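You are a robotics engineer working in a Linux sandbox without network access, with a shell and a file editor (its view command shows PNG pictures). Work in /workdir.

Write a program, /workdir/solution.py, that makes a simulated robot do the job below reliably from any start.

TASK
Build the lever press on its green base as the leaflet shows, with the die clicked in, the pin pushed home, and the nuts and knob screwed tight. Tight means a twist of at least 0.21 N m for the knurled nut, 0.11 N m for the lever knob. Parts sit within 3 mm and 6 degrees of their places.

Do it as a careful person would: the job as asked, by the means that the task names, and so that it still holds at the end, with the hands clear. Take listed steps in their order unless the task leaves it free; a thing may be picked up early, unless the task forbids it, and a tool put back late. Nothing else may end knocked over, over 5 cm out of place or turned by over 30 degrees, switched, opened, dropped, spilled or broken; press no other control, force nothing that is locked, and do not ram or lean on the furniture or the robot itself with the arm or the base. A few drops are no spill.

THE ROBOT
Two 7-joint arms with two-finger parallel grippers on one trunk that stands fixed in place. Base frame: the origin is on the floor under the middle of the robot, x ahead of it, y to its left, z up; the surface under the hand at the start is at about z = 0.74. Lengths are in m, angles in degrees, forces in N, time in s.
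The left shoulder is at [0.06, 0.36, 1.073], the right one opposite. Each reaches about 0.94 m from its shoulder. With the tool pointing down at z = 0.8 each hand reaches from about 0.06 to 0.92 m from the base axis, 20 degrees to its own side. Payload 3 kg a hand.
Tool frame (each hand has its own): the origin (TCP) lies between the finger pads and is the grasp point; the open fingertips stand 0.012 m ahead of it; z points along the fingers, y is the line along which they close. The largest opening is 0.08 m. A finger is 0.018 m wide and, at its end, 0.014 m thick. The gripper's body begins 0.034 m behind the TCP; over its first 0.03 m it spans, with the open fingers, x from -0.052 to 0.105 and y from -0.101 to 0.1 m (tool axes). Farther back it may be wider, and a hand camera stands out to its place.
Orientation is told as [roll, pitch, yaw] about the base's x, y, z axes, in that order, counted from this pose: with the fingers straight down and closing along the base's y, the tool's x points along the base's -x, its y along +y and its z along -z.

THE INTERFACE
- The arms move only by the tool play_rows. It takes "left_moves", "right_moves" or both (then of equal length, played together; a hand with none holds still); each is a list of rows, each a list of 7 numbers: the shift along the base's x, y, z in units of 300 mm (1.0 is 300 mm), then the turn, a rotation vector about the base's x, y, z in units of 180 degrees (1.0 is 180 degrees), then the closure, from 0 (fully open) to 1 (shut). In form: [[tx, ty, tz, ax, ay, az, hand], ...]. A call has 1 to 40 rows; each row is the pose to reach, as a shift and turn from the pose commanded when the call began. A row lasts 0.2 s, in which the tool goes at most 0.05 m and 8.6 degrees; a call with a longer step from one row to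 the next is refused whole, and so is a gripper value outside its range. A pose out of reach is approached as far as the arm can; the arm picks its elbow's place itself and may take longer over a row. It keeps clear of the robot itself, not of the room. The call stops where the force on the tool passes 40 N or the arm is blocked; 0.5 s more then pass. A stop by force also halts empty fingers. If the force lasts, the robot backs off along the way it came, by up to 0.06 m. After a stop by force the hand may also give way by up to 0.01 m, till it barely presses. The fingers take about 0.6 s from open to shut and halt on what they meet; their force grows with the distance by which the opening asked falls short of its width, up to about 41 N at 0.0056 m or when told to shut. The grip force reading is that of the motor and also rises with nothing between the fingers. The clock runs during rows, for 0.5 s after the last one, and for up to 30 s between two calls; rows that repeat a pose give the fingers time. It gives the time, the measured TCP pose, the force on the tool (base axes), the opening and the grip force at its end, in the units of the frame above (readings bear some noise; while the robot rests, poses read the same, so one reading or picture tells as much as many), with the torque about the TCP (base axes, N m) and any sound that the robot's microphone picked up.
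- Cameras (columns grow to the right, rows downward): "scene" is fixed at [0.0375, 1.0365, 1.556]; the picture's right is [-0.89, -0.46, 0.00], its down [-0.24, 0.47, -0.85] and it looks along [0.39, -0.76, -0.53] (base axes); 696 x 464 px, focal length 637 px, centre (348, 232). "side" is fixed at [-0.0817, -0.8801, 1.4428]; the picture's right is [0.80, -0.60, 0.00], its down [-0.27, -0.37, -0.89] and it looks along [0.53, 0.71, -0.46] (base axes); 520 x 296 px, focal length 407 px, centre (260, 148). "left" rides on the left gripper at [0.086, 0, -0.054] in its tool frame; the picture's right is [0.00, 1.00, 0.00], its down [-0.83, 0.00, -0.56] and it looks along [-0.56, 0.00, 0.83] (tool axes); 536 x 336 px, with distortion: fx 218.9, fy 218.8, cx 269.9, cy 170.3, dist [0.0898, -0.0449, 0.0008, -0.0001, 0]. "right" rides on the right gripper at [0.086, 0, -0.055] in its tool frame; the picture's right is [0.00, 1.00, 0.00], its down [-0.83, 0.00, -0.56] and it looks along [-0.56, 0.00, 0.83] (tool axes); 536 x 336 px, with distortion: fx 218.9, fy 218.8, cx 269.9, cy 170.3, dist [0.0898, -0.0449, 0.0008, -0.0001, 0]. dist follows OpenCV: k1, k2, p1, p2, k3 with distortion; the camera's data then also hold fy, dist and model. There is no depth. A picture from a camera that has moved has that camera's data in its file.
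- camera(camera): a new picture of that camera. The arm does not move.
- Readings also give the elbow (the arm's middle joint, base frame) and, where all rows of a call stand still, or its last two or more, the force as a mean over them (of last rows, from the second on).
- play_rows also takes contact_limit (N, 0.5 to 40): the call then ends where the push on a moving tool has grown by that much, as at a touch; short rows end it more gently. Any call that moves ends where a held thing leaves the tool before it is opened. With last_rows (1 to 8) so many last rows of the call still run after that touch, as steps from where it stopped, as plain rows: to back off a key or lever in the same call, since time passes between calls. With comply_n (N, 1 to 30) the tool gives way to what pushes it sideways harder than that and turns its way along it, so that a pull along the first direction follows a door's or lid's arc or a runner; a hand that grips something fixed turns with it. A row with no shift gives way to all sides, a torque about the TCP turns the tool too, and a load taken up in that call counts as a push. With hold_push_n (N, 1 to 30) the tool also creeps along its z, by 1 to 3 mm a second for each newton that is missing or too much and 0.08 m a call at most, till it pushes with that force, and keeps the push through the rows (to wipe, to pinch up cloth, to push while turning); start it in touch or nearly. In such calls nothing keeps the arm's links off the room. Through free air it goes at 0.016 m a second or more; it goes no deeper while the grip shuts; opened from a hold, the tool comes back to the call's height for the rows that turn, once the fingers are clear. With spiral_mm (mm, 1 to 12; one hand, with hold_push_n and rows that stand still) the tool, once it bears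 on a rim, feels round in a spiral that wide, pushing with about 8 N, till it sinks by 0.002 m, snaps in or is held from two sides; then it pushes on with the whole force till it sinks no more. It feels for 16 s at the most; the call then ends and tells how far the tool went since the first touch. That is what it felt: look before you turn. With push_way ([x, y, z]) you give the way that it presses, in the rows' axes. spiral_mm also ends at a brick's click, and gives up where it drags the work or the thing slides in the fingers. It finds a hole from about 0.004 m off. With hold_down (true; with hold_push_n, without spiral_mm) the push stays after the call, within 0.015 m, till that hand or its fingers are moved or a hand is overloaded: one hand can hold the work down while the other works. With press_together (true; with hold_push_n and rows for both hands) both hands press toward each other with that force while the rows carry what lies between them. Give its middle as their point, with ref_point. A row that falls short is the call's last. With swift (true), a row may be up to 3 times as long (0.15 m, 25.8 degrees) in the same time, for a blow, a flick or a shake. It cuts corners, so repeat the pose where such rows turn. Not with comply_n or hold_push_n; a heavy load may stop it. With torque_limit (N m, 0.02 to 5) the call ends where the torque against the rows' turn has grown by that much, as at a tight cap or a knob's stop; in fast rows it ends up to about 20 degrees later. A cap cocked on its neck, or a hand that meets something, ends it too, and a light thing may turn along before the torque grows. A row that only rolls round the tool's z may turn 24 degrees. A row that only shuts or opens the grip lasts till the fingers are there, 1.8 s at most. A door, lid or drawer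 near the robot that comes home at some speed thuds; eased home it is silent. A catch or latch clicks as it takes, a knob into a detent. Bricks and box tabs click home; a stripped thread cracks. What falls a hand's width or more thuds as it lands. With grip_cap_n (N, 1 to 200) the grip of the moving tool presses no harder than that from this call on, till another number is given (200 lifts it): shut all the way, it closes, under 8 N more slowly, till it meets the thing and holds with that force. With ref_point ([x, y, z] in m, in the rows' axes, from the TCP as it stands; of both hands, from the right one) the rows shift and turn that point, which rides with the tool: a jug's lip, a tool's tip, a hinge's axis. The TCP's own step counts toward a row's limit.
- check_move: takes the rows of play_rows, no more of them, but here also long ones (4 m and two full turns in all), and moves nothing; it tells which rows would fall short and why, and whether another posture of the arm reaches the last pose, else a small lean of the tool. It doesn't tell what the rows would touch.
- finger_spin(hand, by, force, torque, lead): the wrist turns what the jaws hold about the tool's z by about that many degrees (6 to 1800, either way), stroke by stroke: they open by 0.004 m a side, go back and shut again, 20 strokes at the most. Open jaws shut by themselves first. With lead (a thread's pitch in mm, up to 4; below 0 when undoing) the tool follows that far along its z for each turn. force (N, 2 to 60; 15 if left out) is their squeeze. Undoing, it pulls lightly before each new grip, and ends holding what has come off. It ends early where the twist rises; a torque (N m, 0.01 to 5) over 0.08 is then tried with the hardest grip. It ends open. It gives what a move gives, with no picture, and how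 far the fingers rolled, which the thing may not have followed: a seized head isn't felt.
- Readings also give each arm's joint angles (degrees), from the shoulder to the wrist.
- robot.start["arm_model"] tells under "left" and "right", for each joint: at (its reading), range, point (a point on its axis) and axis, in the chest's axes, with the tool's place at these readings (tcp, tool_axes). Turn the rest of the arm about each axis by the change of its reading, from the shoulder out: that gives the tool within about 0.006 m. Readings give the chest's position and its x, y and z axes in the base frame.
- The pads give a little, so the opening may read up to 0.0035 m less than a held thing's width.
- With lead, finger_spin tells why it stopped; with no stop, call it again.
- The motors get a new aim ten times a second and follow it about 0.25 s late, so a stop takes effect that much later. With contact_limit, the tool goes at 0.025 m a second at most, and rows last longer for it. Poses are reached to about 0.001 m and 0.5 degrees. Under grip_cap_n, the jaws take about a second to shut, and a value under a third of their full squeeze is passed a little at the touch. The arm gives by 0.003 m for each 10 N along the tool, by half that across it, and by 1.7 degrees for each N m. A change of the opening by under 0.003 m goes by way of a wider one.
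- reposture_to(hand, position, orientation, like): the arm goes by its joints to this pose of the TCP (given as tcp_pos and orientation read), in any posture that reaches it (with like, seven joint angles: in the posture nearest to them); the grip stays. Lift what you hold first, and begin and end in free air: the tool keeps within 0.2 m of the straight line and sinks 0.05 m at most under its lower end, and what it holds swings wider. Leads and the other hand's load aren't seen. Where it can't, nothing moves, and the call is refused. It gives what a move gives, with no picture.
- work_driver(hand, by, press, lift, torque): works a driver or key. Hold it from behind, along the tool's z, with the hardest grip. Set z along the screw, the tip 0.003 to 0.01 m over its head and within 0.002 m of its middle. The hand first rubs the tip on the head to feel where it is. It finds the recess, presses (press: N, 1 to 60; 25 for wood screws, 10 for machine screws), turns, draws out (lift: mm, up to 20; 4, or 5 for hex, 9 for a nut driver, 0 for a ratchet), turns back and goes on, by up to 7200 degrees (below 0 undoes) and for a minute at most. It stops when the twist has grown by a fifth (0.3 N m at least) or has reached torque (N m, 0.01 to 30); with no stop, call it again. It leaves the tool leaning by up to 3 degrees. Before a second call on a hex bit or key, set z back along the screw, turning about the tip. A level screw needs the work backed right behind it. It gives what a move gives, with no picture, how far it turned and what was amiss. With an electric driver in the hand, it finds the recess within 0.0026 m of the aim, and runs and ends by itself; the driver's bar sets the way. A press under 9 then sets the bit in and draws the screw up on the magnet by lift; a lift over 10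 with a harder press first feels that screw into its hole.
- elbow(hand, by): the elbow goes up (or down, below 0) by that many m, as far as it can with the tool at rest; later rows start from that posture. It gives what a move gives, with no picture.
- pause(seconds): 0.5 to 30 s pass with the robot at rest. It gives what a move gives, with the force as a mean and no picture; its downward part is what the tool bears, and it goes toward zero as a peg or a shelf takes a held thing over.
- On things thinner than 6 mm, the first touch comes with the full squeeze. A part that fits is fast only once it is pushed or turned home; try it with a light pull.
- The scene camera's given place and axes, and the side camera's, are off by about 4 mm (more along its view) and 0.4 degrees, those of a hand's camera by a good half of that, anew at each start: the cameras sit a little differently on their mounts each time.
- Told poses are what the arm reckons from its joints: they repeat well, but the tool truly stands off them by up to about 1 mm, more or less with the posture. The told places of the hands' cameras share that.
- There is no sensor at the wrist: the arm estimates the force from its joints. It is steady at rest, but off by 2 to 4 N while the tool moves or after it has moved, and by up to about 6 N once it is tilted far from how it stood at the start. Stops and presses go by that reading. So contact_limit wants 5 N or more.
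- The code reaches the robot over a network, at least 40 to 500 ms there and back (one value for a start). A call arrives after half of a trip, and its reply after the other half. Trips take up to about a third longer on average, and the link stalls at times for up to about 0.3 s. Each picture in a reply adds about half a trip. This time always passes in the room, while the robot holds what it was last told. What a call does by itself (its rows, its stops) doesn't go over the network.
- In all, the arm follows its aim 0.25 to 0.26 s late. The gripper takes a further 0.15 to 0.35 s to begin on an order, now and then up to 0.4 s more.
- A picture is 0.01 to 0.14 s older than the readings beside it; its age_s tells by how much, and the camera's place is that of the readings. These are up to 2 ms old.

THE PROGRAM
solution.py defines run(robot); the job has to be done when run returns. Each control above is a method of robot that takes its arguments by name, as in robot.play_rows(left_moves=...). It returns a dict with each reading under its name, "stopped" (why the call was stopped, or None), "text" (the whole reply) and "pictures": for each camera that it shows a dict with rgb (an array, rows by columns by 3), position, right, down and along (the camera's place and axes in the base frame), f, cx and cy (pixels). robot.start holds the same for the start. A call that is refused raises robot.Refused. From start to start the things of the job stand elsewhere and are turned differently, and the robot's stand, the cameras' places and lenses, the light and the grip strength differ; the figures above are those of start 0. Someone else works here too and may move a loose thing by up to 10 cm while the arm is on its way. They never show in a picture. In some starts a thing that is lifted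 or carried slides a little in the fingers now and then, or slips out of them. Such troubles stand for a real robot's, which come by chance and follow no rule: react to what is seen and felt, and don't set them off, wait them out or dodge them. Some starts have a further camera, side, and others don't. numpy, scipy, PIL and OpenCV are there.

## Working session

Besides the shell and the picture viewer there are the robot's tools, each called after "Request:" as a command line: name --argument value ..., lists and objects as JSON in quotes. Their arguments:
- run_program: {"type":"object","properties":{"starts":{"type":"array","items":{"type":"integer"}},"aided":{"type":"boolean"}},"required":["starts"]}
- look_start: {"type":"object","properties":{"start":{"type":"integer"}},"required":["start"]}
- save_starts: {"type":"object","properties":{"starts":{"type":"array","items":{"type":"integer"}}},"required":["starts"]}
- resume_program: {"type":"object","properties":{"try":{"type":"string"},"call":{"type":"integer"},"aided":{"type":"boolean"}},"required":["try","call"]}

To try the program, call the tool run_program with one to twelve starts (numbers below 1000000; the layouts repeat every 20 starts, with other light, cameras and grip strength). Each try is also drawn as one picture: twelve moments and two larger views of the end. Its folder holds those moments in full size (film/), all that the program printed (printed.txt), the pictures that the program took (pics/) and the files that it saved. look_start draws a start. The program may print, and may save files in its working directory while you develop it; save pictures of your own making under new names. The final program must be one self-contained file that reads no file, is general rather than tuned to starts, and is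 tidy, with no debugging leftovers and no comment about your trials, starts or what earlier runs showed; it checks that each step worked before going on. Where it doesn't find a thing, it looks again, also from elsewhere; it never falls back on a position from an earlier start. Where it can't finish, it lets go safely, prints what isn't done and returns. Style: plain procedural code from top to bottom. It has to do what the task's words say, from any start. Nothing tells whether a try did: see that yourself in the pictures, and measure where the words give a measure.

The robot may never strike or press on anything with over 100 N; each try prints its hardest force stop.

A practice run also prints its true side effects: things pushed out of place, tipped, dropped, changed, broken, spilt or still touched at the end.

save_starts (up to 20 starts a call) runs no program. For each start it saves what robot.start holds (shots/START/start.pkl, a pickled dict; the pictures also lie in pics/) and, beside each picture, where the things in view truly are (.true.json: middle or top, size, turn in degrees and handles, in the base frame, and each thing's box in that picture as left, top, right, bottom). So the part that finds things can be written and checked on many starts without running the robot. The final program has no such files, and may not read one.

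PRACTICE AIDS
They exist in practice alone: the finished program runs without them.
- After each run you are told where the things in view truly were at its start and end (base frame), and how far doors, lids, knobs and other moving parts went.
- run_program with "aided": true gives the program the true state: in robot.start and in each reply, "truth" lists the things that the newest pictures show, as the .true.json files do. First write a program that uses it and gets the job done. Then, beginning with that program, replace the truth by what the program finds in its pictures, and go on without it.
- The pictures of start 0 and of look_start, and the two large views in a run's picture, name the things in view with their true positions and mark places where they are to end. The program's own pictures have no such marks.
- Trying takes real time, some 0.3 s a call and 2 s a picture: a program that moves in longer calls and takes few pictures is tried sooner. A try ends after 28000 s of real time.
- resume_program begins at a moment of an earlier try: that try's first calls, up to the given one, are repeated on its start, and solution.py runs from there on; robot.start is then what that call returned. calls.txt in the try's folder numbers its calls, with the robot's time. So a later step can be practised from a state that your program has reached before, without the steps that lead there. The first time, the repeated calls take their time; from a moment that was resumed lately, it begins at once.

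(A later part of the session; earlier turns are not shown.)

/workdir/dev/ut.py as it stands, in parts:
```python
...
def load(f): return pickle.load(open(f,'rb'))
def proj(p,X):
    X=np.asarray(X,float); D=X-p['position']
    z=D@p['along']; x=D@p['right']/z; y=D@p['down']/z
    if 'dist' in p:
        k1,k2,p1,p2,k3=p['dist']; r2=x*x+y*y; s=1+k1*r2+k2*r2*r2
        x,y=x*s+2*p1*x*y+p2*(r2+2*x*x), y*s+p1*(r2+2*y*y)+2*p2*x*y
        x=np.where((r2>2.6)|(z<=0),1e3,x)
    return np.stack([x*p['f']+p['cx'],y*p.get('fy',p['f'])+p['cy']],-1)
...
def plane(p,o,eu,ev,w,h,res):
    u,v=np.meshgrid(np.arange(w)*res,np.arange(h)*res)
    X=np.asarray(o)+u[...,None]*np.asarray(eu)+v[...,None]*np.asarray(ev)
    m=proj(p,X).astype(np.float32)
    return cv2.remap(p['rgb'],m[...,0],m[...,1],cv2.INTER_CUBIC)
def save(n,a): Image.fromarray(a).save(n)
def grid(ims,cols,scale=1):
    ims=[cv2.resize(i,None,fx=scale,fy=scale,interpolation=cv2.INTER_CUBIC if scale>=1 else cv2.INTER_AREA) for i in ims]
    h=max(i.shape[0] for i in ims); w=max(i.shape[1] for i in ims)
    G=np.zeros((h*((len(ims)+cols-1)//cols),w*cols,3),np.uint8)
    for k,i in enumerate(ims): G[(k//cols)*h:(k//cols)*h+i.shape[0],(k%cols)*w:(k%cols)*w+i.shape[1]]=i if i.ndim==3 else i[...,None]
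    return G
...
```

Request:
run_program --starts '[0,1,2,3,4,5,9,11,12,14,15,16]' --aided true

```text
start 0: the program ran to its end; ended at 172 s after 147 calls; force stops 0; side effects: none; picture: runs/005_start0/film.png
truly, at the start (base frame, m): spring seat middle [0.776, 0.101, 0.744], turned -143.0 degrees; return spring middle [0.511, 0.308, 0.757], turned 117.0 degrees; rubber buffer middle [0.734, -0.003, 0.746], turned -145.0 degrees; thick washer middle [0.475, -0.102, 0.76], turned -79.0 degrees; spring seat middle [0.53, 0.254, 0.744], turned -9.0 degrees; return spring middle [0.725, 0.373, 0.757], turned 179.0 degrees; rubber buffer middle [0.681, 0.397, 0.746], turned -180.0 degrees; thick washer middle [0.484, -0.151, 0.76], turned -79.0 degrees; slide bar middle [0.617, 0.288, 0.747], turned -89.0 degrees; punch middle [0.455, 0.135, 0.78], turned -103.0 degrees; press bridge middle [0.61, -0.068, 0.765], turned -13.0 degrees; press lever middle [0.66, -0.229, 0.75], turned -97.0 degrees; pivot pin middle [0.474, 0.045, 0.747], turned -114.0 degrees; nest die middle [0.698, 0.278, 0.75], turned -127.0 degrees; knurled nut middle [0.542, -0.203, 0.748], turned 175.0 degrees; knurled nut middle [0.55, 0.102, 0.748], turned 131.0 degrees
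truly, at the end (base frame, m): spring seat middle [0.776, 0.101, 0.744], turned -143.0 degrees; return spring middle [0.511, 0.308, 0.757], turned 117.0 degrees; rubber buffer middle [0.647, -0.023, 0.746], turned -150.0 degrees; thick washer middle [0.475, -0.102, 0.76], turned -79.0 degrees; spring seat middle [0.53, 0.254, 0.744], turned -9.0 degrees; return spring middle [0.725, 0.373, 0.757], turned 179.0 degrees; rubber buffer middle [0.681, 0.397, 0.746], turned -180.0 degrees; thick washer middle [0.484, -0.151, 0.76], turned -79.0 degrees; slide bar middle [0.617, 0.288, 0.747], turned -89.0 degrees; punch middle [0.455, 0.135, 0.78], turned -103.0 degrees; press bridge middle [0.61, -0.068, 0.765], turned -13.0 degrees; press lever middle [0.66, -0.229, 0.75], turned -97.0 degrees; pivot pin middle [0.474, 0.045, 0.747], turned -114.0 degrees; nest die middle [0.698, 0.278, 0.75], turned -127.0 degrees; knurled nut middle [0.542, -0.203, 0.748], turned 175.0 degrees; knurled nut middle [0.55, 0.102, 0.748], turned 131.0 degrees
base_right0 short 0.073 [0.69 0.1  0.9 ] None

start 1: the program ran to its end; ended at 172 s after 142 calls; force stops 0; side effects: none; picture: runs/005_start1/film.png
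truly, at the start (base frame, m): spring seat middle [0.473, 0.119, 0.744], turned -130.0 degrees; return spring middle [0.366, 0.157, 0.757], turned -108.0 degrees; rubber buffer middle [0.458, 0.03, 0.746], turned -56.0 degrees; thick washer middle [0.395, -0.07, 0.76], turned -64.0 degrees; spring seat middle [0.643, 0.161, 0.744], turned -162.0 degrees; return spring middle [0.715, 0.142, 0.757], turned 129.0 degrees; rubber buffer middle [0.576, 0.349, 0.746], turned 78.0 degrees; thick washer middle [0.417, -0.115, 0.76], turned -64.0 degrees; slide bar middle [0.679, 0.286, 0.747], turned 14.0 degrees; punch middle [0.518, 0.213, 0.78], turned -73.0 degrees; press bridge middle [0.687, -0.176, 0.765], turned -176.0 degrees; press lever middle [0.557, -0.299, 0.75], turned -87.0 degrees; pivot pin middle [0.409, 0.093, 0.747], turned -111.0 degrees; nest die middle [0.422, 0.267, 0.75], turned 154.0 degrees; knurled nut middle [0.679, -0.071, 0.748], turned -161.0 degrees; knurled nut middle [0.39, -0.267, 0.748], turned 7.0 degrees
truly, at the end (base frame, m): spring seat middle [0.473, 0.119, 0.744], turned -130.0 degrees; return spring middle [0.366, 0.157, 0.757], turned -108.0 degrees; rubber buffer middle [0.458, 0.03, 0.746], turned -56.0 degrees; thick washer middle [0.395, -0.07, 0.76], turned -64.0 degrees; spring seat middle [0.643, 0.161, 0.744], turned -162.0 degrees; return spring middle [0.715, 0.142, 0.757], turned 129.0 degrees; rubber buffer middle [0.576, 0.349, 0.746], turned 78.0 degrees; thick washer middle [0.417, -0.115, 0.76], turned -64.0 degrees; slide bar middle [0.679, 0.286, 0.747], turned 14.0 degrees; punch middle [0.518, 0.213, 0.78], turned -73.0 degrees; press bridge middle [0.687, -0.176, 0.765], turned -176.0 degrees; press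 lever middle [0.557, -0.299, 0.75], turned -87.0 degrees; pivot pin middle [0.409, 0.093, 0.747], turned -111.0 degrees; nest die middle [0.422, 0.267, 0.75], turned 154.0 degrees; knurled nut middle [0.679, -0.071, 0.748], turned -161.0 degrees; knurled nut middle [0.39, -0.267, 0.748], turned 7.0 degrees

start 2: the program ran to its end; ended at 199 s after 147 calls; force stops 0; side effects: none; picture: runs/005_start2/film.png
truly, at the start (base frame, m): spring seat middle [0.387, 0.128, 0.744], turned 113.0 degrees; return spring middle [0.259, 0.302, 0.757], turned -54.0 degrees; rubber buffer middle [0.57, 0.187, 0.746], turned -145.0 degrees; thick washer middle [0.39, -0.039, 0.76], turned -99.0 degrees; spring seat middle [0.388, 0.279, 0.744], turned 150.0 degrees; return spring middle [0.578, 0.373, 0.757], turned -52.0 degrees; rubber buffer middle [0.587, 0.041, 0.746], turned -14.0 degrees; thick washer middle [0.383, -0.088, 0.76], turned -99.0 degrees; slide bar middle [0.506, 0.322, 0.747], turned -76.0 degrees; punch middle [0.307, 0.157, 0.78], turned -76.0 degrees; press bridge middle [0.493, -0.089, 0.765], turned -117.0 degrees; press lever middle [0.553, -0.25, 0.75], turned -90.0 degrees; pivot pin middle [0.33, 0.065, 0.747], turned -66.0 degrees; nest die middle [0.44, 0.417, 0.75], turned 26.0 degrees; knurled nut middle [0.268, -0.063, 0.748], turned 102.0 degrees; knurled nut middle [0.318, -0.199, 0.748], turned 9.0 degrees
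truly, at the end (base frame, m): spring seat middle [0.387, 0.128, 0.744], turned 113.0 degrees; return spring middle [0.259, 0.302, 0.757], turned -54.0 degrees; rubber buffer middle [0.57, 0.187, 0.746], turned -145.0 degrees; thick washer middle [0.39, -0.039, 0.76], turned -99.0 degrees; spring seat middle [0.388, 0.279, 0.744], turned 150.0 degrees; return spring middle [0.578, 0.373, 0.757], turned -52.0 degrees; rubber buffer middle [0.587, 0.041, 0.746], turned -14.0 degrees; thick washer middle [0.383, -0.088, 0.76], turned -99.0 degrees; slide bar middle [0.506, 0.322, 0.747], turned -76.0 degrees; punch middle [0.307, 0.157, 0.78], turned -76.0 degrees; press bridge middle [0.466, -0.136, 0.765], turned -115.0 degrees; press lever middle [0.553, -0.25, 0.75], turned -90.0 degrees; pivot pin middle [0.33, 0.065, 0.747], turned -66.0 degrees; nest die middle [0.44, 0.417, 0.75], turned 26.0 degrees; knurled nut middle [0.268, -0.063, 0.748], turned 102.0 degrees; knurled nut middle [0.318, -0.199, 0.748], turned 9.0 degrees
part_spring_left1 short 0.094 [0.26 0.3  0.82] None

start 3: the program ran to its end; ended at 223 s after 147 calls; force stops 0; side effects: none; picture: runs/005_start3/film.png
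truly, at the start (base frame, m): spring seat middle [0.658, 0.371, 0.744], turned -65.0 degrees; return spring middle [0.709, 0.314, 0.757], turned -123.0 degrees; rubber buffer middle [0.5, 0.235, 0.746], turned 23.0 degrees; thick washer middle [0.509, -0.061, 0.76], turned -89.0 degrees; spring seat middle [0.509, 0.429, 0.744], turned 58.0 degrees; return spring middle [0.44, 0.183, 0.757], turned 20.0 degrees; rubber buffer middle [0.773, 0.412, 0.746], turned 108.0 degrees; thick washer middle [0.51, -0.111, 0.76], turned -89.0 degrees; slide bar middle [0.606, 0.24, 0.747], turned -77.0 degrees; punch middle [0.496, 0.177, 0.78], turned -107.0 degrees; press bridge middle [0.597, -0.143, 0.765], turned -90.0 degrees; press lever middle [0.435, -0.027, 0.75], turned -171.0 degrees; pivot pin middle [0.523, -0.001, 0.747], turned -115.0 degrees; nest die middle [0.548, 0.104, 0.75], turned -67.0 degrees; knurled nut middle [0.504, 0.289, 0.748], turned 145.0 degrees; knurled nut middle [0.696, -0.065, 0.748], turned -54.0 degrees
truly, at the end (base frame, m): spring seat middle [0.658, 0.371, 0.744], turned -65.0 degrees; return spring middle [0.709, 0.314, 0.757], turned -123.0 degrees; rubber buffer middle [0.5, 0.235, 0.746], turned 23.0 degrees; thick washer middle [0.509, -0.061, 0.76], turned -89.0 degrees; spring seat middle [0.509, 0.429, 0.744], turned 58.0 degrees; return spring middle [0.44, 0.183, 0.757], turned 20.0 degrees; rubber buffer middle [0.773, 0.412, 0.746], turned 108.0 degrees; thick washer middle [0.51, -0.111, 0.76], turned -89.0 degrees; slide bar middle [0.606, 0.24, 0.747], turned -77.0 degrees; punch middle [0.496, 0.177, 0.78], turned -107.0 degrees; press bridge middle [0.597, -0.143, 0.765], turned -90.0 degrees; press lever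 middle [0.435, -0.027, 0.75], turned -171.0 degrees; pivot pin middle [0.523, -0.001, 0.747], turned -115.0 degrees; nest die middle [0.548, 0.104, 0.75], turned -67.0 degrees; knurled nut middle [0.504, 0.289, 0.748], turned 145.0 degrees; knurled nut middle [0.696, -0.065, 0.748], turned -54.0 degrees
base_right0 short 0.071 [0.69 0.09 0.9 ] None

start 4: the program ran to its end; ended at 227 s after 147 calls; force stops 0; side effects: none; picture: runs/005_start4/film.png
truly, at the start (base frame, m): spring seat middle [0.663, 0.27, 0.744], turned -65.0 degrees; return spring middle [0.481, 0.28, 0.757], turned -126.0 degrees; rubber buffer middle [0.755, 0.231, 0.746], turned 18.0 degrees; thick washer middle [0.488, -0.05, 0.76], turned -84.0 degrees; spring seat middle [0.811, 0.092, 0.744], turned -36.0 degrees; return spring middle [0.664, 0.214, 0.757], turned -96.0 degrees; rubber buffer middle [0.831, 0.423, 0.746], turned 15.0 degrees; thick washer middle [0.493, -0.099, 0.76], turned -84.0 degrees; slide bar middle [0.727, 0.353, 0.747], turned 89.0 degrees; punch middle [0.497, 0.024, 0.78], turned -77.0 degrees; press bridge middle [0.783, -0.025, 0.765], turned 100.0 degrees; press lever middle [0.691, -0.177, 0.75], turned 62.0 degrees; pivot pin middle [0.599, -0.044, 0.747], turned -72.0 degrees; nest die middle [0.777, 0.183, 0.75], turned 86.0 degrees; knurled nut middle [0.512, -0.258, 0.748], turned 45.0 degrees; knurled nut middle [0.705, -0.07, 0.748], turned -100.0 degrees
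truly, at the end (base frame, m): spring seat middle [0.663, 0.27, 0.744], turned -65.0 degrees; return spring middle [0.481, 0.28, 0.757], turned -126.0 degrees; rubber buffer middle [0.755, 0.231, 0.746], turned 18.0 degrees; thick washer middle [0.488, -0.05, 0.76], turned -84.0 degrees; spring seat middle [0.811, 0.092, 0.744], turned -36.0 degrees; return spring middle [0.664, 0.214, 0.757], turned -96.0 degrees; rubber buffer middle [0.831, 0.423, 0.746], turned 15.0 degrees; thick washer middle [0.493, -0.099, 0.76], turned -84.0 degrees; slide bar middle [0.727, 0.353, 0.747], turned 89.0 degrees; punch middle [0.497, 0.024, 0.78], turned -77.0 degrees; press bridge middle [0.783, -0.025, 0.765], turned 100.0 degrees; press lever middle [0.691, -0.177, 0.75], turned 62.0 degrees; pivot pin middle [0.599, -0.044, 0.747], turned -72.0 degrees; nest die middle [0.777, 0.183, 0.75], turned 86.0 degrees; knurled nut middle [0.512, -0.258, 0.748], turned 45.0 degrees; knurled nut middle [0.705, -0.07, 0.748], turned -100.0 degrees
sur_right3 short 0.07 [ 0.74 -0.02  0.92] None
base_right0 short 0.169 [0.75 0.08 0.9 ] None
base_left0 short 0.05 [0.75 0.08 0.9 ] None

start 5: the program ran to its end; ended at 228 s after 147 calls; force stops 0; side effects: none; picture: runs/005_start5/film.png
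truly, at the start (base frame, m): spring seat middle [0.467, -0.054, 0.744], turned 70.0 degrees; return spring middle [0.516, 0.152, 0.757], turned 86.0 degrees; rubber buffer middle [0.566, -0.08, 0.746], turned 145.0 degrees; thick washer middle [0.44, -0.124, 0.76], turned -86.0 degrees; spring seat middle [0.481, 0.267, 0.744], turned 128.0 degrees; return spring middle [0.413, 0.171, 0.757], turned -87.0 degrees; rubber buffer middle [0.665, 0.215, 0.746], turned -109.0 degrees; thick washer middle [0.443, -0.174, 0.76], turned -86.0 degrees; slide bar middle [0.632, 0.291, 0.747], turned 159.0 degrees; punch middle [0.612, 0.173, 0.78], turned -93.0 degrees; press bridge middle [0.604, -0.249, 0.765], turned 179.0 degrees; press lever middle [0.753, -0.184, 0.75], turned -11.0 degrees; pivot pin middle [0.464, 0.019, 0.747], turned -84.0 degrees; nest die middle [0.752, 0.2, 0.75], turned 24.0 degrees; knurled nut middle [0.703, 0.11, 0.748], turned 95.0 degrees; knurled nut middle [0.761, 0.043, 0.748], turned -21.0 degrees
truly, at the end (base frame, m): spring seat middle [0.467, -0.054, 0.744], turned 70.0 degrees; return spring middle [0.516, 0.152, 0.757], turned 86.0 degrees; rubber buffer middle [0.566, -0.08, 0.746], turned 145.0 degrees; thick washer middle [0.44, -0.124, 0.76], turned -86.0 degrees; spring seat middle [0.481, 0.267, 0.744], turned 128.0 degrees; return spring middle [0.413, 0.171, 0.757], turned -87.0 degrees; rubber buffer middle [0.665, 0.215, 0.746], turned -109.0 degrees; thick washer middle [0.443, -0.174, 0.76], turned -86.0 degrees; slide bar middle [0.632, 0.291, 0.747], turned 159.0 degrees; punch middle [0.612, 0.173, 0.78], turned -93.0 degrees; press bridge middle [0.604, -0.249, 0.765], turned 179.0 degrees; press lever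 middle [0.753, -0.184, 0.75], turned -11.0 degrees; pivot pin middle [0.464, 0.019, 0.747], turned -84.0 degrees; nest die middle [0.752, 0.2, 0.75], turned 24.0 degrees; knurled nut middle [0.703, 0.11, 0.748], turned 95.0 degrees; knurled nut middle [0.761, 0.043, 0.748], turned -21.0 degrees
base_left0 short 0.016 [ 0.69 -0.02  0.9 ] None

start 9: the program ran to its end; ended at 162 s after 147 calls; force stops 0; side effects: none; picture: runs/005_start9/film.png
truly, at the start (base frame, m): spring seat middle [0.542, -0.061, 0.744], turned 5.0 degrees; return spring middle [0.605, 0.003, 0.757], turned 4.0 degrees; rubber buffer middle [0.657, 0.195, 0.746], turned 53.0 degrees; thick washer middle [0.521, -0.172, 0.76], turned -108.0 degrees; spring seat middle [0.59, 0.071, 0.744], turned -8.0 degrees; return spring middle [0.504, 0.161, 0.757], turned -81.0 degrees; rubber buffer middle [0.578, 0.196, 0.746], turned -27.0 degrees; thick washer middle [0.506, -0.22, 0.76], turned -108.0 degrees; slide bar middle [0.573, 0.298, 0.747], turned 21.0 degrees; punch middle [0.523, 0.09, 0.78], turned -95.0 degrees; press bridge middle [0.681, -0.179, 0.765], turned 164.0 degrees; press lever middle [0.695, -0.353, 0.75], turned 101.0 degrees; pivot pin middle [0.557, 0.009, 0.747], turned -118.0 degrees; nest die middle [0.796, 0.201, 0.75], turned -20.0 degrees; knurled nut middle [0.674, 0.135, 0.748], turned 45.0 degrees; knurled nut middle [0.763, 0.115, 0.748], turned 30.0 degrees
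truly, at the end (base frame, m): spring seat middle [0.542, -0.061, 0.744], turned 5.0 degrees; return spring middle [0.605, 0.003, 0.757], turned 4.0 degrees; rubber buffer middle [0.657, 0.195, 0.746], turned 53.0 degrees; thick washer middle [0.521, -0.172, 0.76], turned -108.0 degrees; spring seat middle [0.59, 0.071, 0.744], turned -8.0 degrees; return spring middle [0.504, 0.161, 0.757], turned -81.0 degrees; rubber buffer middle [0.643, 0.266, 0.746], turned -25.0 degrees; thick washer middle [0.506, -0.22, 0.76], turned -108.0 degrees; slide bar middle [0.573, 0.298, 0.747], turned 21.0 degrees; punch middle [0.523, 0.09, 0.78], turned -95.0 degrees; press bridge middle [0.681, -0.179, 0.765], turned 164.0 degrees; press lever middle [0.695, -0.353, 0.75], turned 101.0 degrees; pivot pin middle [0.557, 0.009, 0.747], turned -118.0 degrees; nest die middle [0.796, 0.201, 0.75], turned -20.0 degrees; knurled nut middle [0.674, 0.135, 0.748], turned 45.0 degrees; knurled nut middle [0.763, 0.115, 0.748], turned 30.0 degrees
base_right0 short 0.079 [ 0.74 -0.01  0.9 ] None
base_left0 short 0.09 [ 0.74 -0.01  0.9 ] None

start 11: the program ran to its end; ended at 205 s after 147 calls; force stops 0; side effects: none; picture: runs/005_start11/film.png
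truly, at the start (base frame, m): spring seat middle [0.481, 0.28, 0.744], turned 172.0 degrees; return spring middle [0.555, 0.279, 0.757], turned 70.0 degrees; rubber buffer middle [0.543, 0.135, 0.746], turned -130.0 degrees; thick washer middle [0.549, -0.064, 0.76], turned -124.0 degrees; spring seat middle [0.706, 0.246, 0.744], turned -89.0 degrees; return spring middle [0.577, 0.213, 0.757], turned 21.0 degrees; rubber buffer middle [0.593, 0.422, 0.746], turned 87.0 degrees; thick washer middle [0.521, -0.106, 0.76], turned -124.0 degrees; slide bar middle [0.737, 0.336, 0.747], turned -43.0 degrees; punch middle [0.627, 0.281, 0.78], turned -94.0 degrees; press bridge middle [0.761, -0.107, 0.765], turned 157.0 degrees; press lever middle [0.582, -0.193, 0.75], turned 84.0 degrees; pivot pin middle [0.543, 0.035, 0.747], turned -103.0 degrees; nest die middle [0.493, 0.495, 0.75], turned 30.0 degrees; knurled nut middle [0.79, 0.203, 0.748], turned -101.0 degrees; knurled nut middle [0.639, -0.076, 0.748], turned 123.0 degrees
truly, at the end (base frame, m): spring seat middle [0.527, 0.353, 0.744], turned -172.0 degrees; return spring middle [0.555, 0.279, 0.757], turned 70.0 degrees; rubber buffer middle [0.543, 0.135, 0.746], turned -130.0 degrees; thick washer middle [0.549, -0.064, 0.76], turned -124.0 degrees; spring seat middle [0.706, 0.246, 0.744], turned -89.0 degrees; return spring middle [0.577, 0.213, 0.757], turned 21.0 degrees; rubber buffer middle [0.593, 0.422, 0.746], turned 87.0 degrees; thick washer middle [0.521, -0.106, 0.76], turned -124.0 degrees; slide bar middle [0.737, 0.336, 0.747], turned -43.0 degrees; punch middle [0.627, 0.281, 0.78], turned -94.0 degrees; press bridge middle [0.761, -0.107, 0.765], turned 157.0 degrees; press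 lever middle [0.582, -0.193, 0.75], turned 84.0 degrees; pivot pin middle [0.543, 0.035, 0.747], turned -103.0 degrees; nest die middle [0.493, 0.495, 0.75], turned 30.0 degrees; knurled nut middle [0.79, 0.203, 0.748], turned -101.0 degrees; knurled nut middle [0.639, -0.076, 0.748], turned 123.0 degrees
sur_right3 short 0.118 [0.73 0.05 0.92] None
base_right0 short 0.213 [0.74 0.15 0.9 ] None
base_right3 short 0.007 [0.69 0.16 0.9 ] None

start 12: the program ran to its end; ended at 168 s after 147 calls; force stops 0; side effects: none; picture: runs/005_start12/film.png
truly, at the start (base frame, m): spring seat middle [0.586, -0.092, 0.744], turned 29.0 degrees; return spring middle [0.814, 0.135, 0.757], turned 168.0 degrees; rubber buffer middle [0.485, 0.42, 0.746], turned 19.0 degrees; thick washer middle [0.519, -0.047, 0.76], turned -85.0 degrees; spring seat middle [0.644, 0.279, 0.744], turned 81.0 degrees; return spring middle [0.669, 0.319, 0.757], turned 16.0 degrees; rubber buffer middle [0.689, 0.252, 0.746], turned -60.0 degrees; thick washer middle [0.524, -0.096, 0.76], turned -85.0 degrees; slide bar middle [0.858, 0.383, 0.747], turned 12.0 degrees; punch middle [0.57, 0.22, 0.78], turned -93.0 degrees; press bridge middle [0.786, -0.045, 0.765], turned 46.0 degrees; press lever middle [0.63, -0.19, 0.75], turned 109.0 degrees; pivot pin middle [0.588, 0.013, 0.747], turned -92.0 degrees; nest die middle [0.486, 0.319, 0.75], turned 148.0 degrees; knurled nut middle [0.573, 0.141, 0.748], turned -50.0 degrees; knurled nut middle [0.476, 0.104, 0.748], turned 100.0 degrees
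truly, at the end (base frame, m): spring seat middle [0.586, -0.092, 0.744], turned 29.0 degrees; return spring middle [0.814, 0.135, 0.757], turned 168.0 degrees; rubber buffer middle [0.485, 0.42, 0.746], turned 19.0 degrees; thick washer middle [0.519, -0.047, 0.76], turned -85.0 degrees; spring seat middle [0.644, 0.279, 0.744], turned 81.0 degrees; return spring middle [0.669, 0.319, 0.757], turned 16.0 degrees; rubber buffer middle [0.689, 0.252, 0.746], turned -60.0 degrees; thick washer middle [0.524, -0.096, 0.76], turned -85.0 degrees; slide bar middle [0.858, 0.383, 0.747], turned 12.0 degrees; punch middle [0.57, 0.22, 0.78], turned -93.0 degrees; press bridge middle [0.727, -0.08, 0.765], turned 43.0 degrees; press lever middle [0.63, -0.19, 0.75], turned 109.0 degrees; pivot pin middle [0.588, 0.013, 0.747], turned -92.0 degrees; nest die middle [0.486, 0.319, 0.75], turned 148.0 degrees; knurled nut middle [0.573, 0.141, 0.748], turned -50.0 degrees; knurled nut middle [0.476, 0.104, 0.748], turned 100.0 degrees
sur_right3 short 0.061 [ 0.74 -0.01  0.92] None
base_right0 short 0.159 [0.74 0.09 0.9 ] None
base_left0 short 0.033 [0.74 0.09 0.9 ] None

start 14: the program ran to its end; ended at 164 s after 142 calls; force stops 0; side effects: none; picture: runs/005_start14/film.png
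truly, at the start (base frame, m): spring seat middle [0.298, 0.03, 0.744], turned 76.0 degrees; return spring middle [0.638, 0.12, 0.757], turned 89.0 degrees; rubber buffer middle [0.387, -0.075, 0.746], turned -114.0 degrees; thick washer middle [0.358, -0.179, 0.76], turned -93.0 degrees; spring seat middle [0.549, 0.35, 0.744], turned 140.0 degrees; return spring middle [0.632, 0.194, 0.757], turned 103.0 degrees; rubber buffer middle [0.489, 0.134, 0.746], turned -93.0 degrees; thick washer middle [0.355, -0.229, 0.76], turned -93.0 degrees; slide bar middle [0.345, 0.211, 0.747], turned -10.0 degrees; punch middle [0.378, 0.049, 0.78], turned -107.0 degrees; press bridge middle [0.462, -0.193, 0.765], turned -5.0 degrees; press lever middle [0.517, -0.293, 0.75], turned 110.0 degrees; pivot pin middle [0.311, -0.062, 0.747], turned -104.0 degrees; nest die middle [0.383, 0.331, 0.75], turned 135.0 degrees; knurled nut middle [0.58, -0.041, 0.748], turned 132.0 degrees; knurled nut middle [0.289, -0.156, 0.748], turned 60.0 degrees
truly, at the end (base frame, m): spring seat middle [0.298, 0.03, 0.744], turned 76.0 degrees; return spring middle [0.638, 0.12, 0.757], turned 89.0 degrees; rubber buffer middle [0.387, -0.075, 0.746], turned -114.0 degrees; thick washer middle [0.358, -0.179, 0.76], turned -93.0 degrees; spring seat middle [0.549, 0.35, 0.744], turned 140.0 degrees; return spring middle [0.632, 0.194, 0.757], turned 103.0 degrees; rubber buffer middle [0.489, 0.134, 0.746], turned -93.0 degrees; thick washer middle [0.355, -0.229, 0.76], turned -93.0 degrees; slide bar middle [0.345, 0.211, 0.747], turned -10.0 degrees; punch middle [0.378, 0.049, 0.78], turned -107.0 degrees; press bridge middle [0.462, -0.193, 0.765], turned -5.0 degrees; press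 lever middle [0.517, -0.293, 0.75], turned 110.0 degrees; pivot pin middle [0.311, -0.062, 0.747], turned -104.0 degrees; nest die middle [0.383, 0.331, 0.75], turned 135.0 degrees; knurled nut middle [0.58, -0.041, 0.748], turned 132.0 degrees; knurled nut middle [0.289, -0.156, 0.748], turned 60.0 degrees

start 15: the program ran to its end; ended at 226 s after 147 calls; force stops 0; side effects: none; picture: runs/005_start15/film.png
truly, at the start (base frame, m): spring seat middle [0.755, 0.129, 0.744], turned 33.0 degrees; return spring middle [0.527, -0.158, 0.757], turned 48.0 degrees; rubber buffer middle [0.672, 0.171, 0.746], turned 33.0 degrees; thick washer middle [0.575, -0.207, 0.76], turned -82.0 degrees; spring seat middle [0.506, -0.203, 0.744], turned -4.0 degrees; return spring middle [0.593, 0.233, 0.757], turned -9.0 degrees; rubber buffer middle [0.776, 0.269, 0.746], turned 10.0 degrees; thick washer middle [0.581, -0.256, 0.76], turned -82.0 degrees; slide bar middle [0.503, 0.196, 0.747], turned 86.0 degrees; punch middle [0.567, 0.09, 0.78], turned -119.0 degrees; press bridge middle [0.697, -0.205, 0.765], turned 131.0 degrees; press lever middle [0.702, -0.334, 0.75], turned 71.0 degrees; pivot pin middle [0.468, -0.058, 0.747], turned -51.0 degrees; nest die middle [0.564, 0.31, 0.75], turned -118.0 degrees; knurled nut middle [0.468, -0.294, 0.748], turned 128.0 degrees; knurled nut middle [0.546, -0.081, 0.748], turned -65.0 degrees
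truly, at the end (base frame, m): spring seat middle [0.755, 0.129, 0.744], turned 33.0 degrees; return spring middle [0.527, -0.158, 0.757], turned 48.0 degrees; rubber buffer middle [0.672, 0.171, 0.746], turned 33.0 degrees; thick washer middle [0.575, -0.207, 0.76], turned -82.0 degrees; spring seat middle [0.506, -0.203, 0.744], turned -4.0 degrees; return spring middle [0.593, 0.233, 0.757], turned -9.0 degrees; rubber buffer middle [0.776, 0.269, 0.746], turned 10.0 degrees; thick washer middle [0.581, -0.256, 0.76], turned -82.0 degrees; slide bar middle [0.503, 0.196, 0.747], turned 86.0 degrees; punch middle [0.567, 0.09, 0.78], turned -119.0 degrees; press bridge middle [0.697, -0.205, 0.765], turned 131.0 degrees; press lever middle [0.702, -0.334, 0.75], turned 71.0 degrees; pivot pin middle [0.468, -0.058, 0.747], turned -51.0 degrees; nest die middle [0.564, 0.31, 0.75], turned -118.0 degrees; knurled nut middle [0.468, -0.294, 0.748], turned 128.0 degrees; knurled nut middle [0.546, -0.081, 0.748], turned -65.0 degrees
base_left0 short 0.033 [ 0.7  -0.03  0.9 ] None

start 16: the program ran to its end; ended at 204 s after 147 calls; force stops 0; side effects: none; picture: runs/005_start16/film.png
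truly, at the start (base frame, m): spring seat middle [0.688, 0.267, 0.744], turned 123.0 degrees; return spring middle [0.724, 0.418, 0.757], turned 95.0 degrees; rubber buffer middle [0.378, 0.102, 0.746], turned 166.0 degrees; thick washer middle [0.476, -0.065, 0.76], turned -105.0 degrees; spring seat middle [0.488, 0.127, 0.744], turned 32.0 degrees; return spring middle [0.634, 0.317, 0.757], turned 135.0 degrees; rubber buffer middle [0.482, 0.23, 0.746], turned 88.0 degrees; thick washer middle [0.462, -0.113, 0.76], turned -105.0 degrees; slide bar middle [0.504, 0.422, 0.747], turned 15.0 degrees; punch middle [0.524, 0.324, 0.78], turned -116.0 degrees; press bridge middle [0.659, -0.102, 0.765], turned 154.0 degrees; press lever middle [0.593, -0.194, 0.75], turned 93.0 degrees; pivot pin middle [0.464, 0.062, 0.747], turned -56.0 degrees; nest die middle [0.444, 0.274, 0.75], turned -103.0 degrees; knurled nut middle [0.718, 0.019, 0.748], turned -135.0 degrees; knurled nut middle [0.362, -0.205, 0.748], turned 130.0 degrees
truly, at the end (base frame, m): spring seat middle [0.688, 0.267, 0.744], turned 123.0 degrees; return spring middle [0.724, 0.418, 0.757], turned 95.0 degrees; rubber buffer middle [0.378, 0.102, 0.746], turned 166.0 degrees; thick washer middle [0.476, -0.065, 0.76], turned -105.0 degrees; spring seat middle [0.488, 0.127, 0.744], turned 32.0 degrees; return spring middle [0.634, 0.317, 0.757], turned 135.0 degrees; rubber buffer middle [0.482, 0.23, 0.746], turned 88.0 degrees; thick washer middle [0.462, -0.113, 0.76], turned -105.0 degrees; slide bar middle [0.504, 0.422, 0.747], turned 15.0 degrees; punch middle [0.524, 0.324, 0.78], turned -116.0 degrees; press bridge middle [0.659, -0.102, 0.765], turned 154.0 degrees; press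 lever middle [0.593, -0.194, 0.75], turned 93.0 degrees; pivot pin middle [0.464, 0.062, 0.747], turned -56.0 degrees; nest die middle [0.444, 0.274, 0.75], turned -103.0 degrees; knurled nut middle [0.718, 0.019, 0.748], turned -135.0 degrees; knurled nut middle [0.362, -0.205, 0.748], turned 130.0 degrees
base_right0 short 0.052 [0.63 0.16 0.9 ] None
```

```bash
cd /workdir
export OMP_NUM_THREADS=1; cat > /tmp/h.py <<'E'
import sys; sys.path.insert(0,'dev')
from ut import *
out=[]
res=0.0015
for d in sorted(glob.glob('runs/005_*')):
    V=[load(f) for f in sorted(glob.glob(d+'/sur*.pkl'))]; B=V[0]['B']
    o=B+[0.3,0.48,0]; w,h=640,400
    u,v=np.meshgrid(np.arange(w)*res,np.arange(h)*res); X=o-np.stack([v,u,0*u],-1)
    best=np.full((h,w),9.);im=np.zeros((h,w,3),np.uint8)
    for p in V:
        m=proj(p,X); z=np.linalg.norm(X-p['position'],axis=-1)
        ok=(m[...,0]>2)&(m[...,0]<533)&(m[...,1]>2)&((m[...,1]<222)|((m[...,1]<333)&(abs(m[...,0]-270)<70)))
        s=ok&(z<best); best[s]=z[s]; im[s]=plane(p,o,[0,-1,0],[-1,0,0],w,h,res)[s]
    cv2.putText(im,d[14:],(5,20),0,0.7,(255,255,0),2); out.append(im)
save('v/a.png',grid(out,3))
rows=[]
for nm in ['seat','nut','spring','buffer','die','washer','punch','knob','pin']:
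    for d in sorted(glob.glob('runs/005_*')):
        fs=sorted(glob.glob(d+f'/part_{nm}_*.pkl'))
        rows.append(np.ascontiguousarray(load(fs[0])['rgb'][120:220,222:318][::-1,::-1]) if fs else np.zeros((100,96,3),np.uint8))
save('v/b.png',grid(rows,12,1.7))
E
python3 /tmp/h.py
```

```text
(no output)
```

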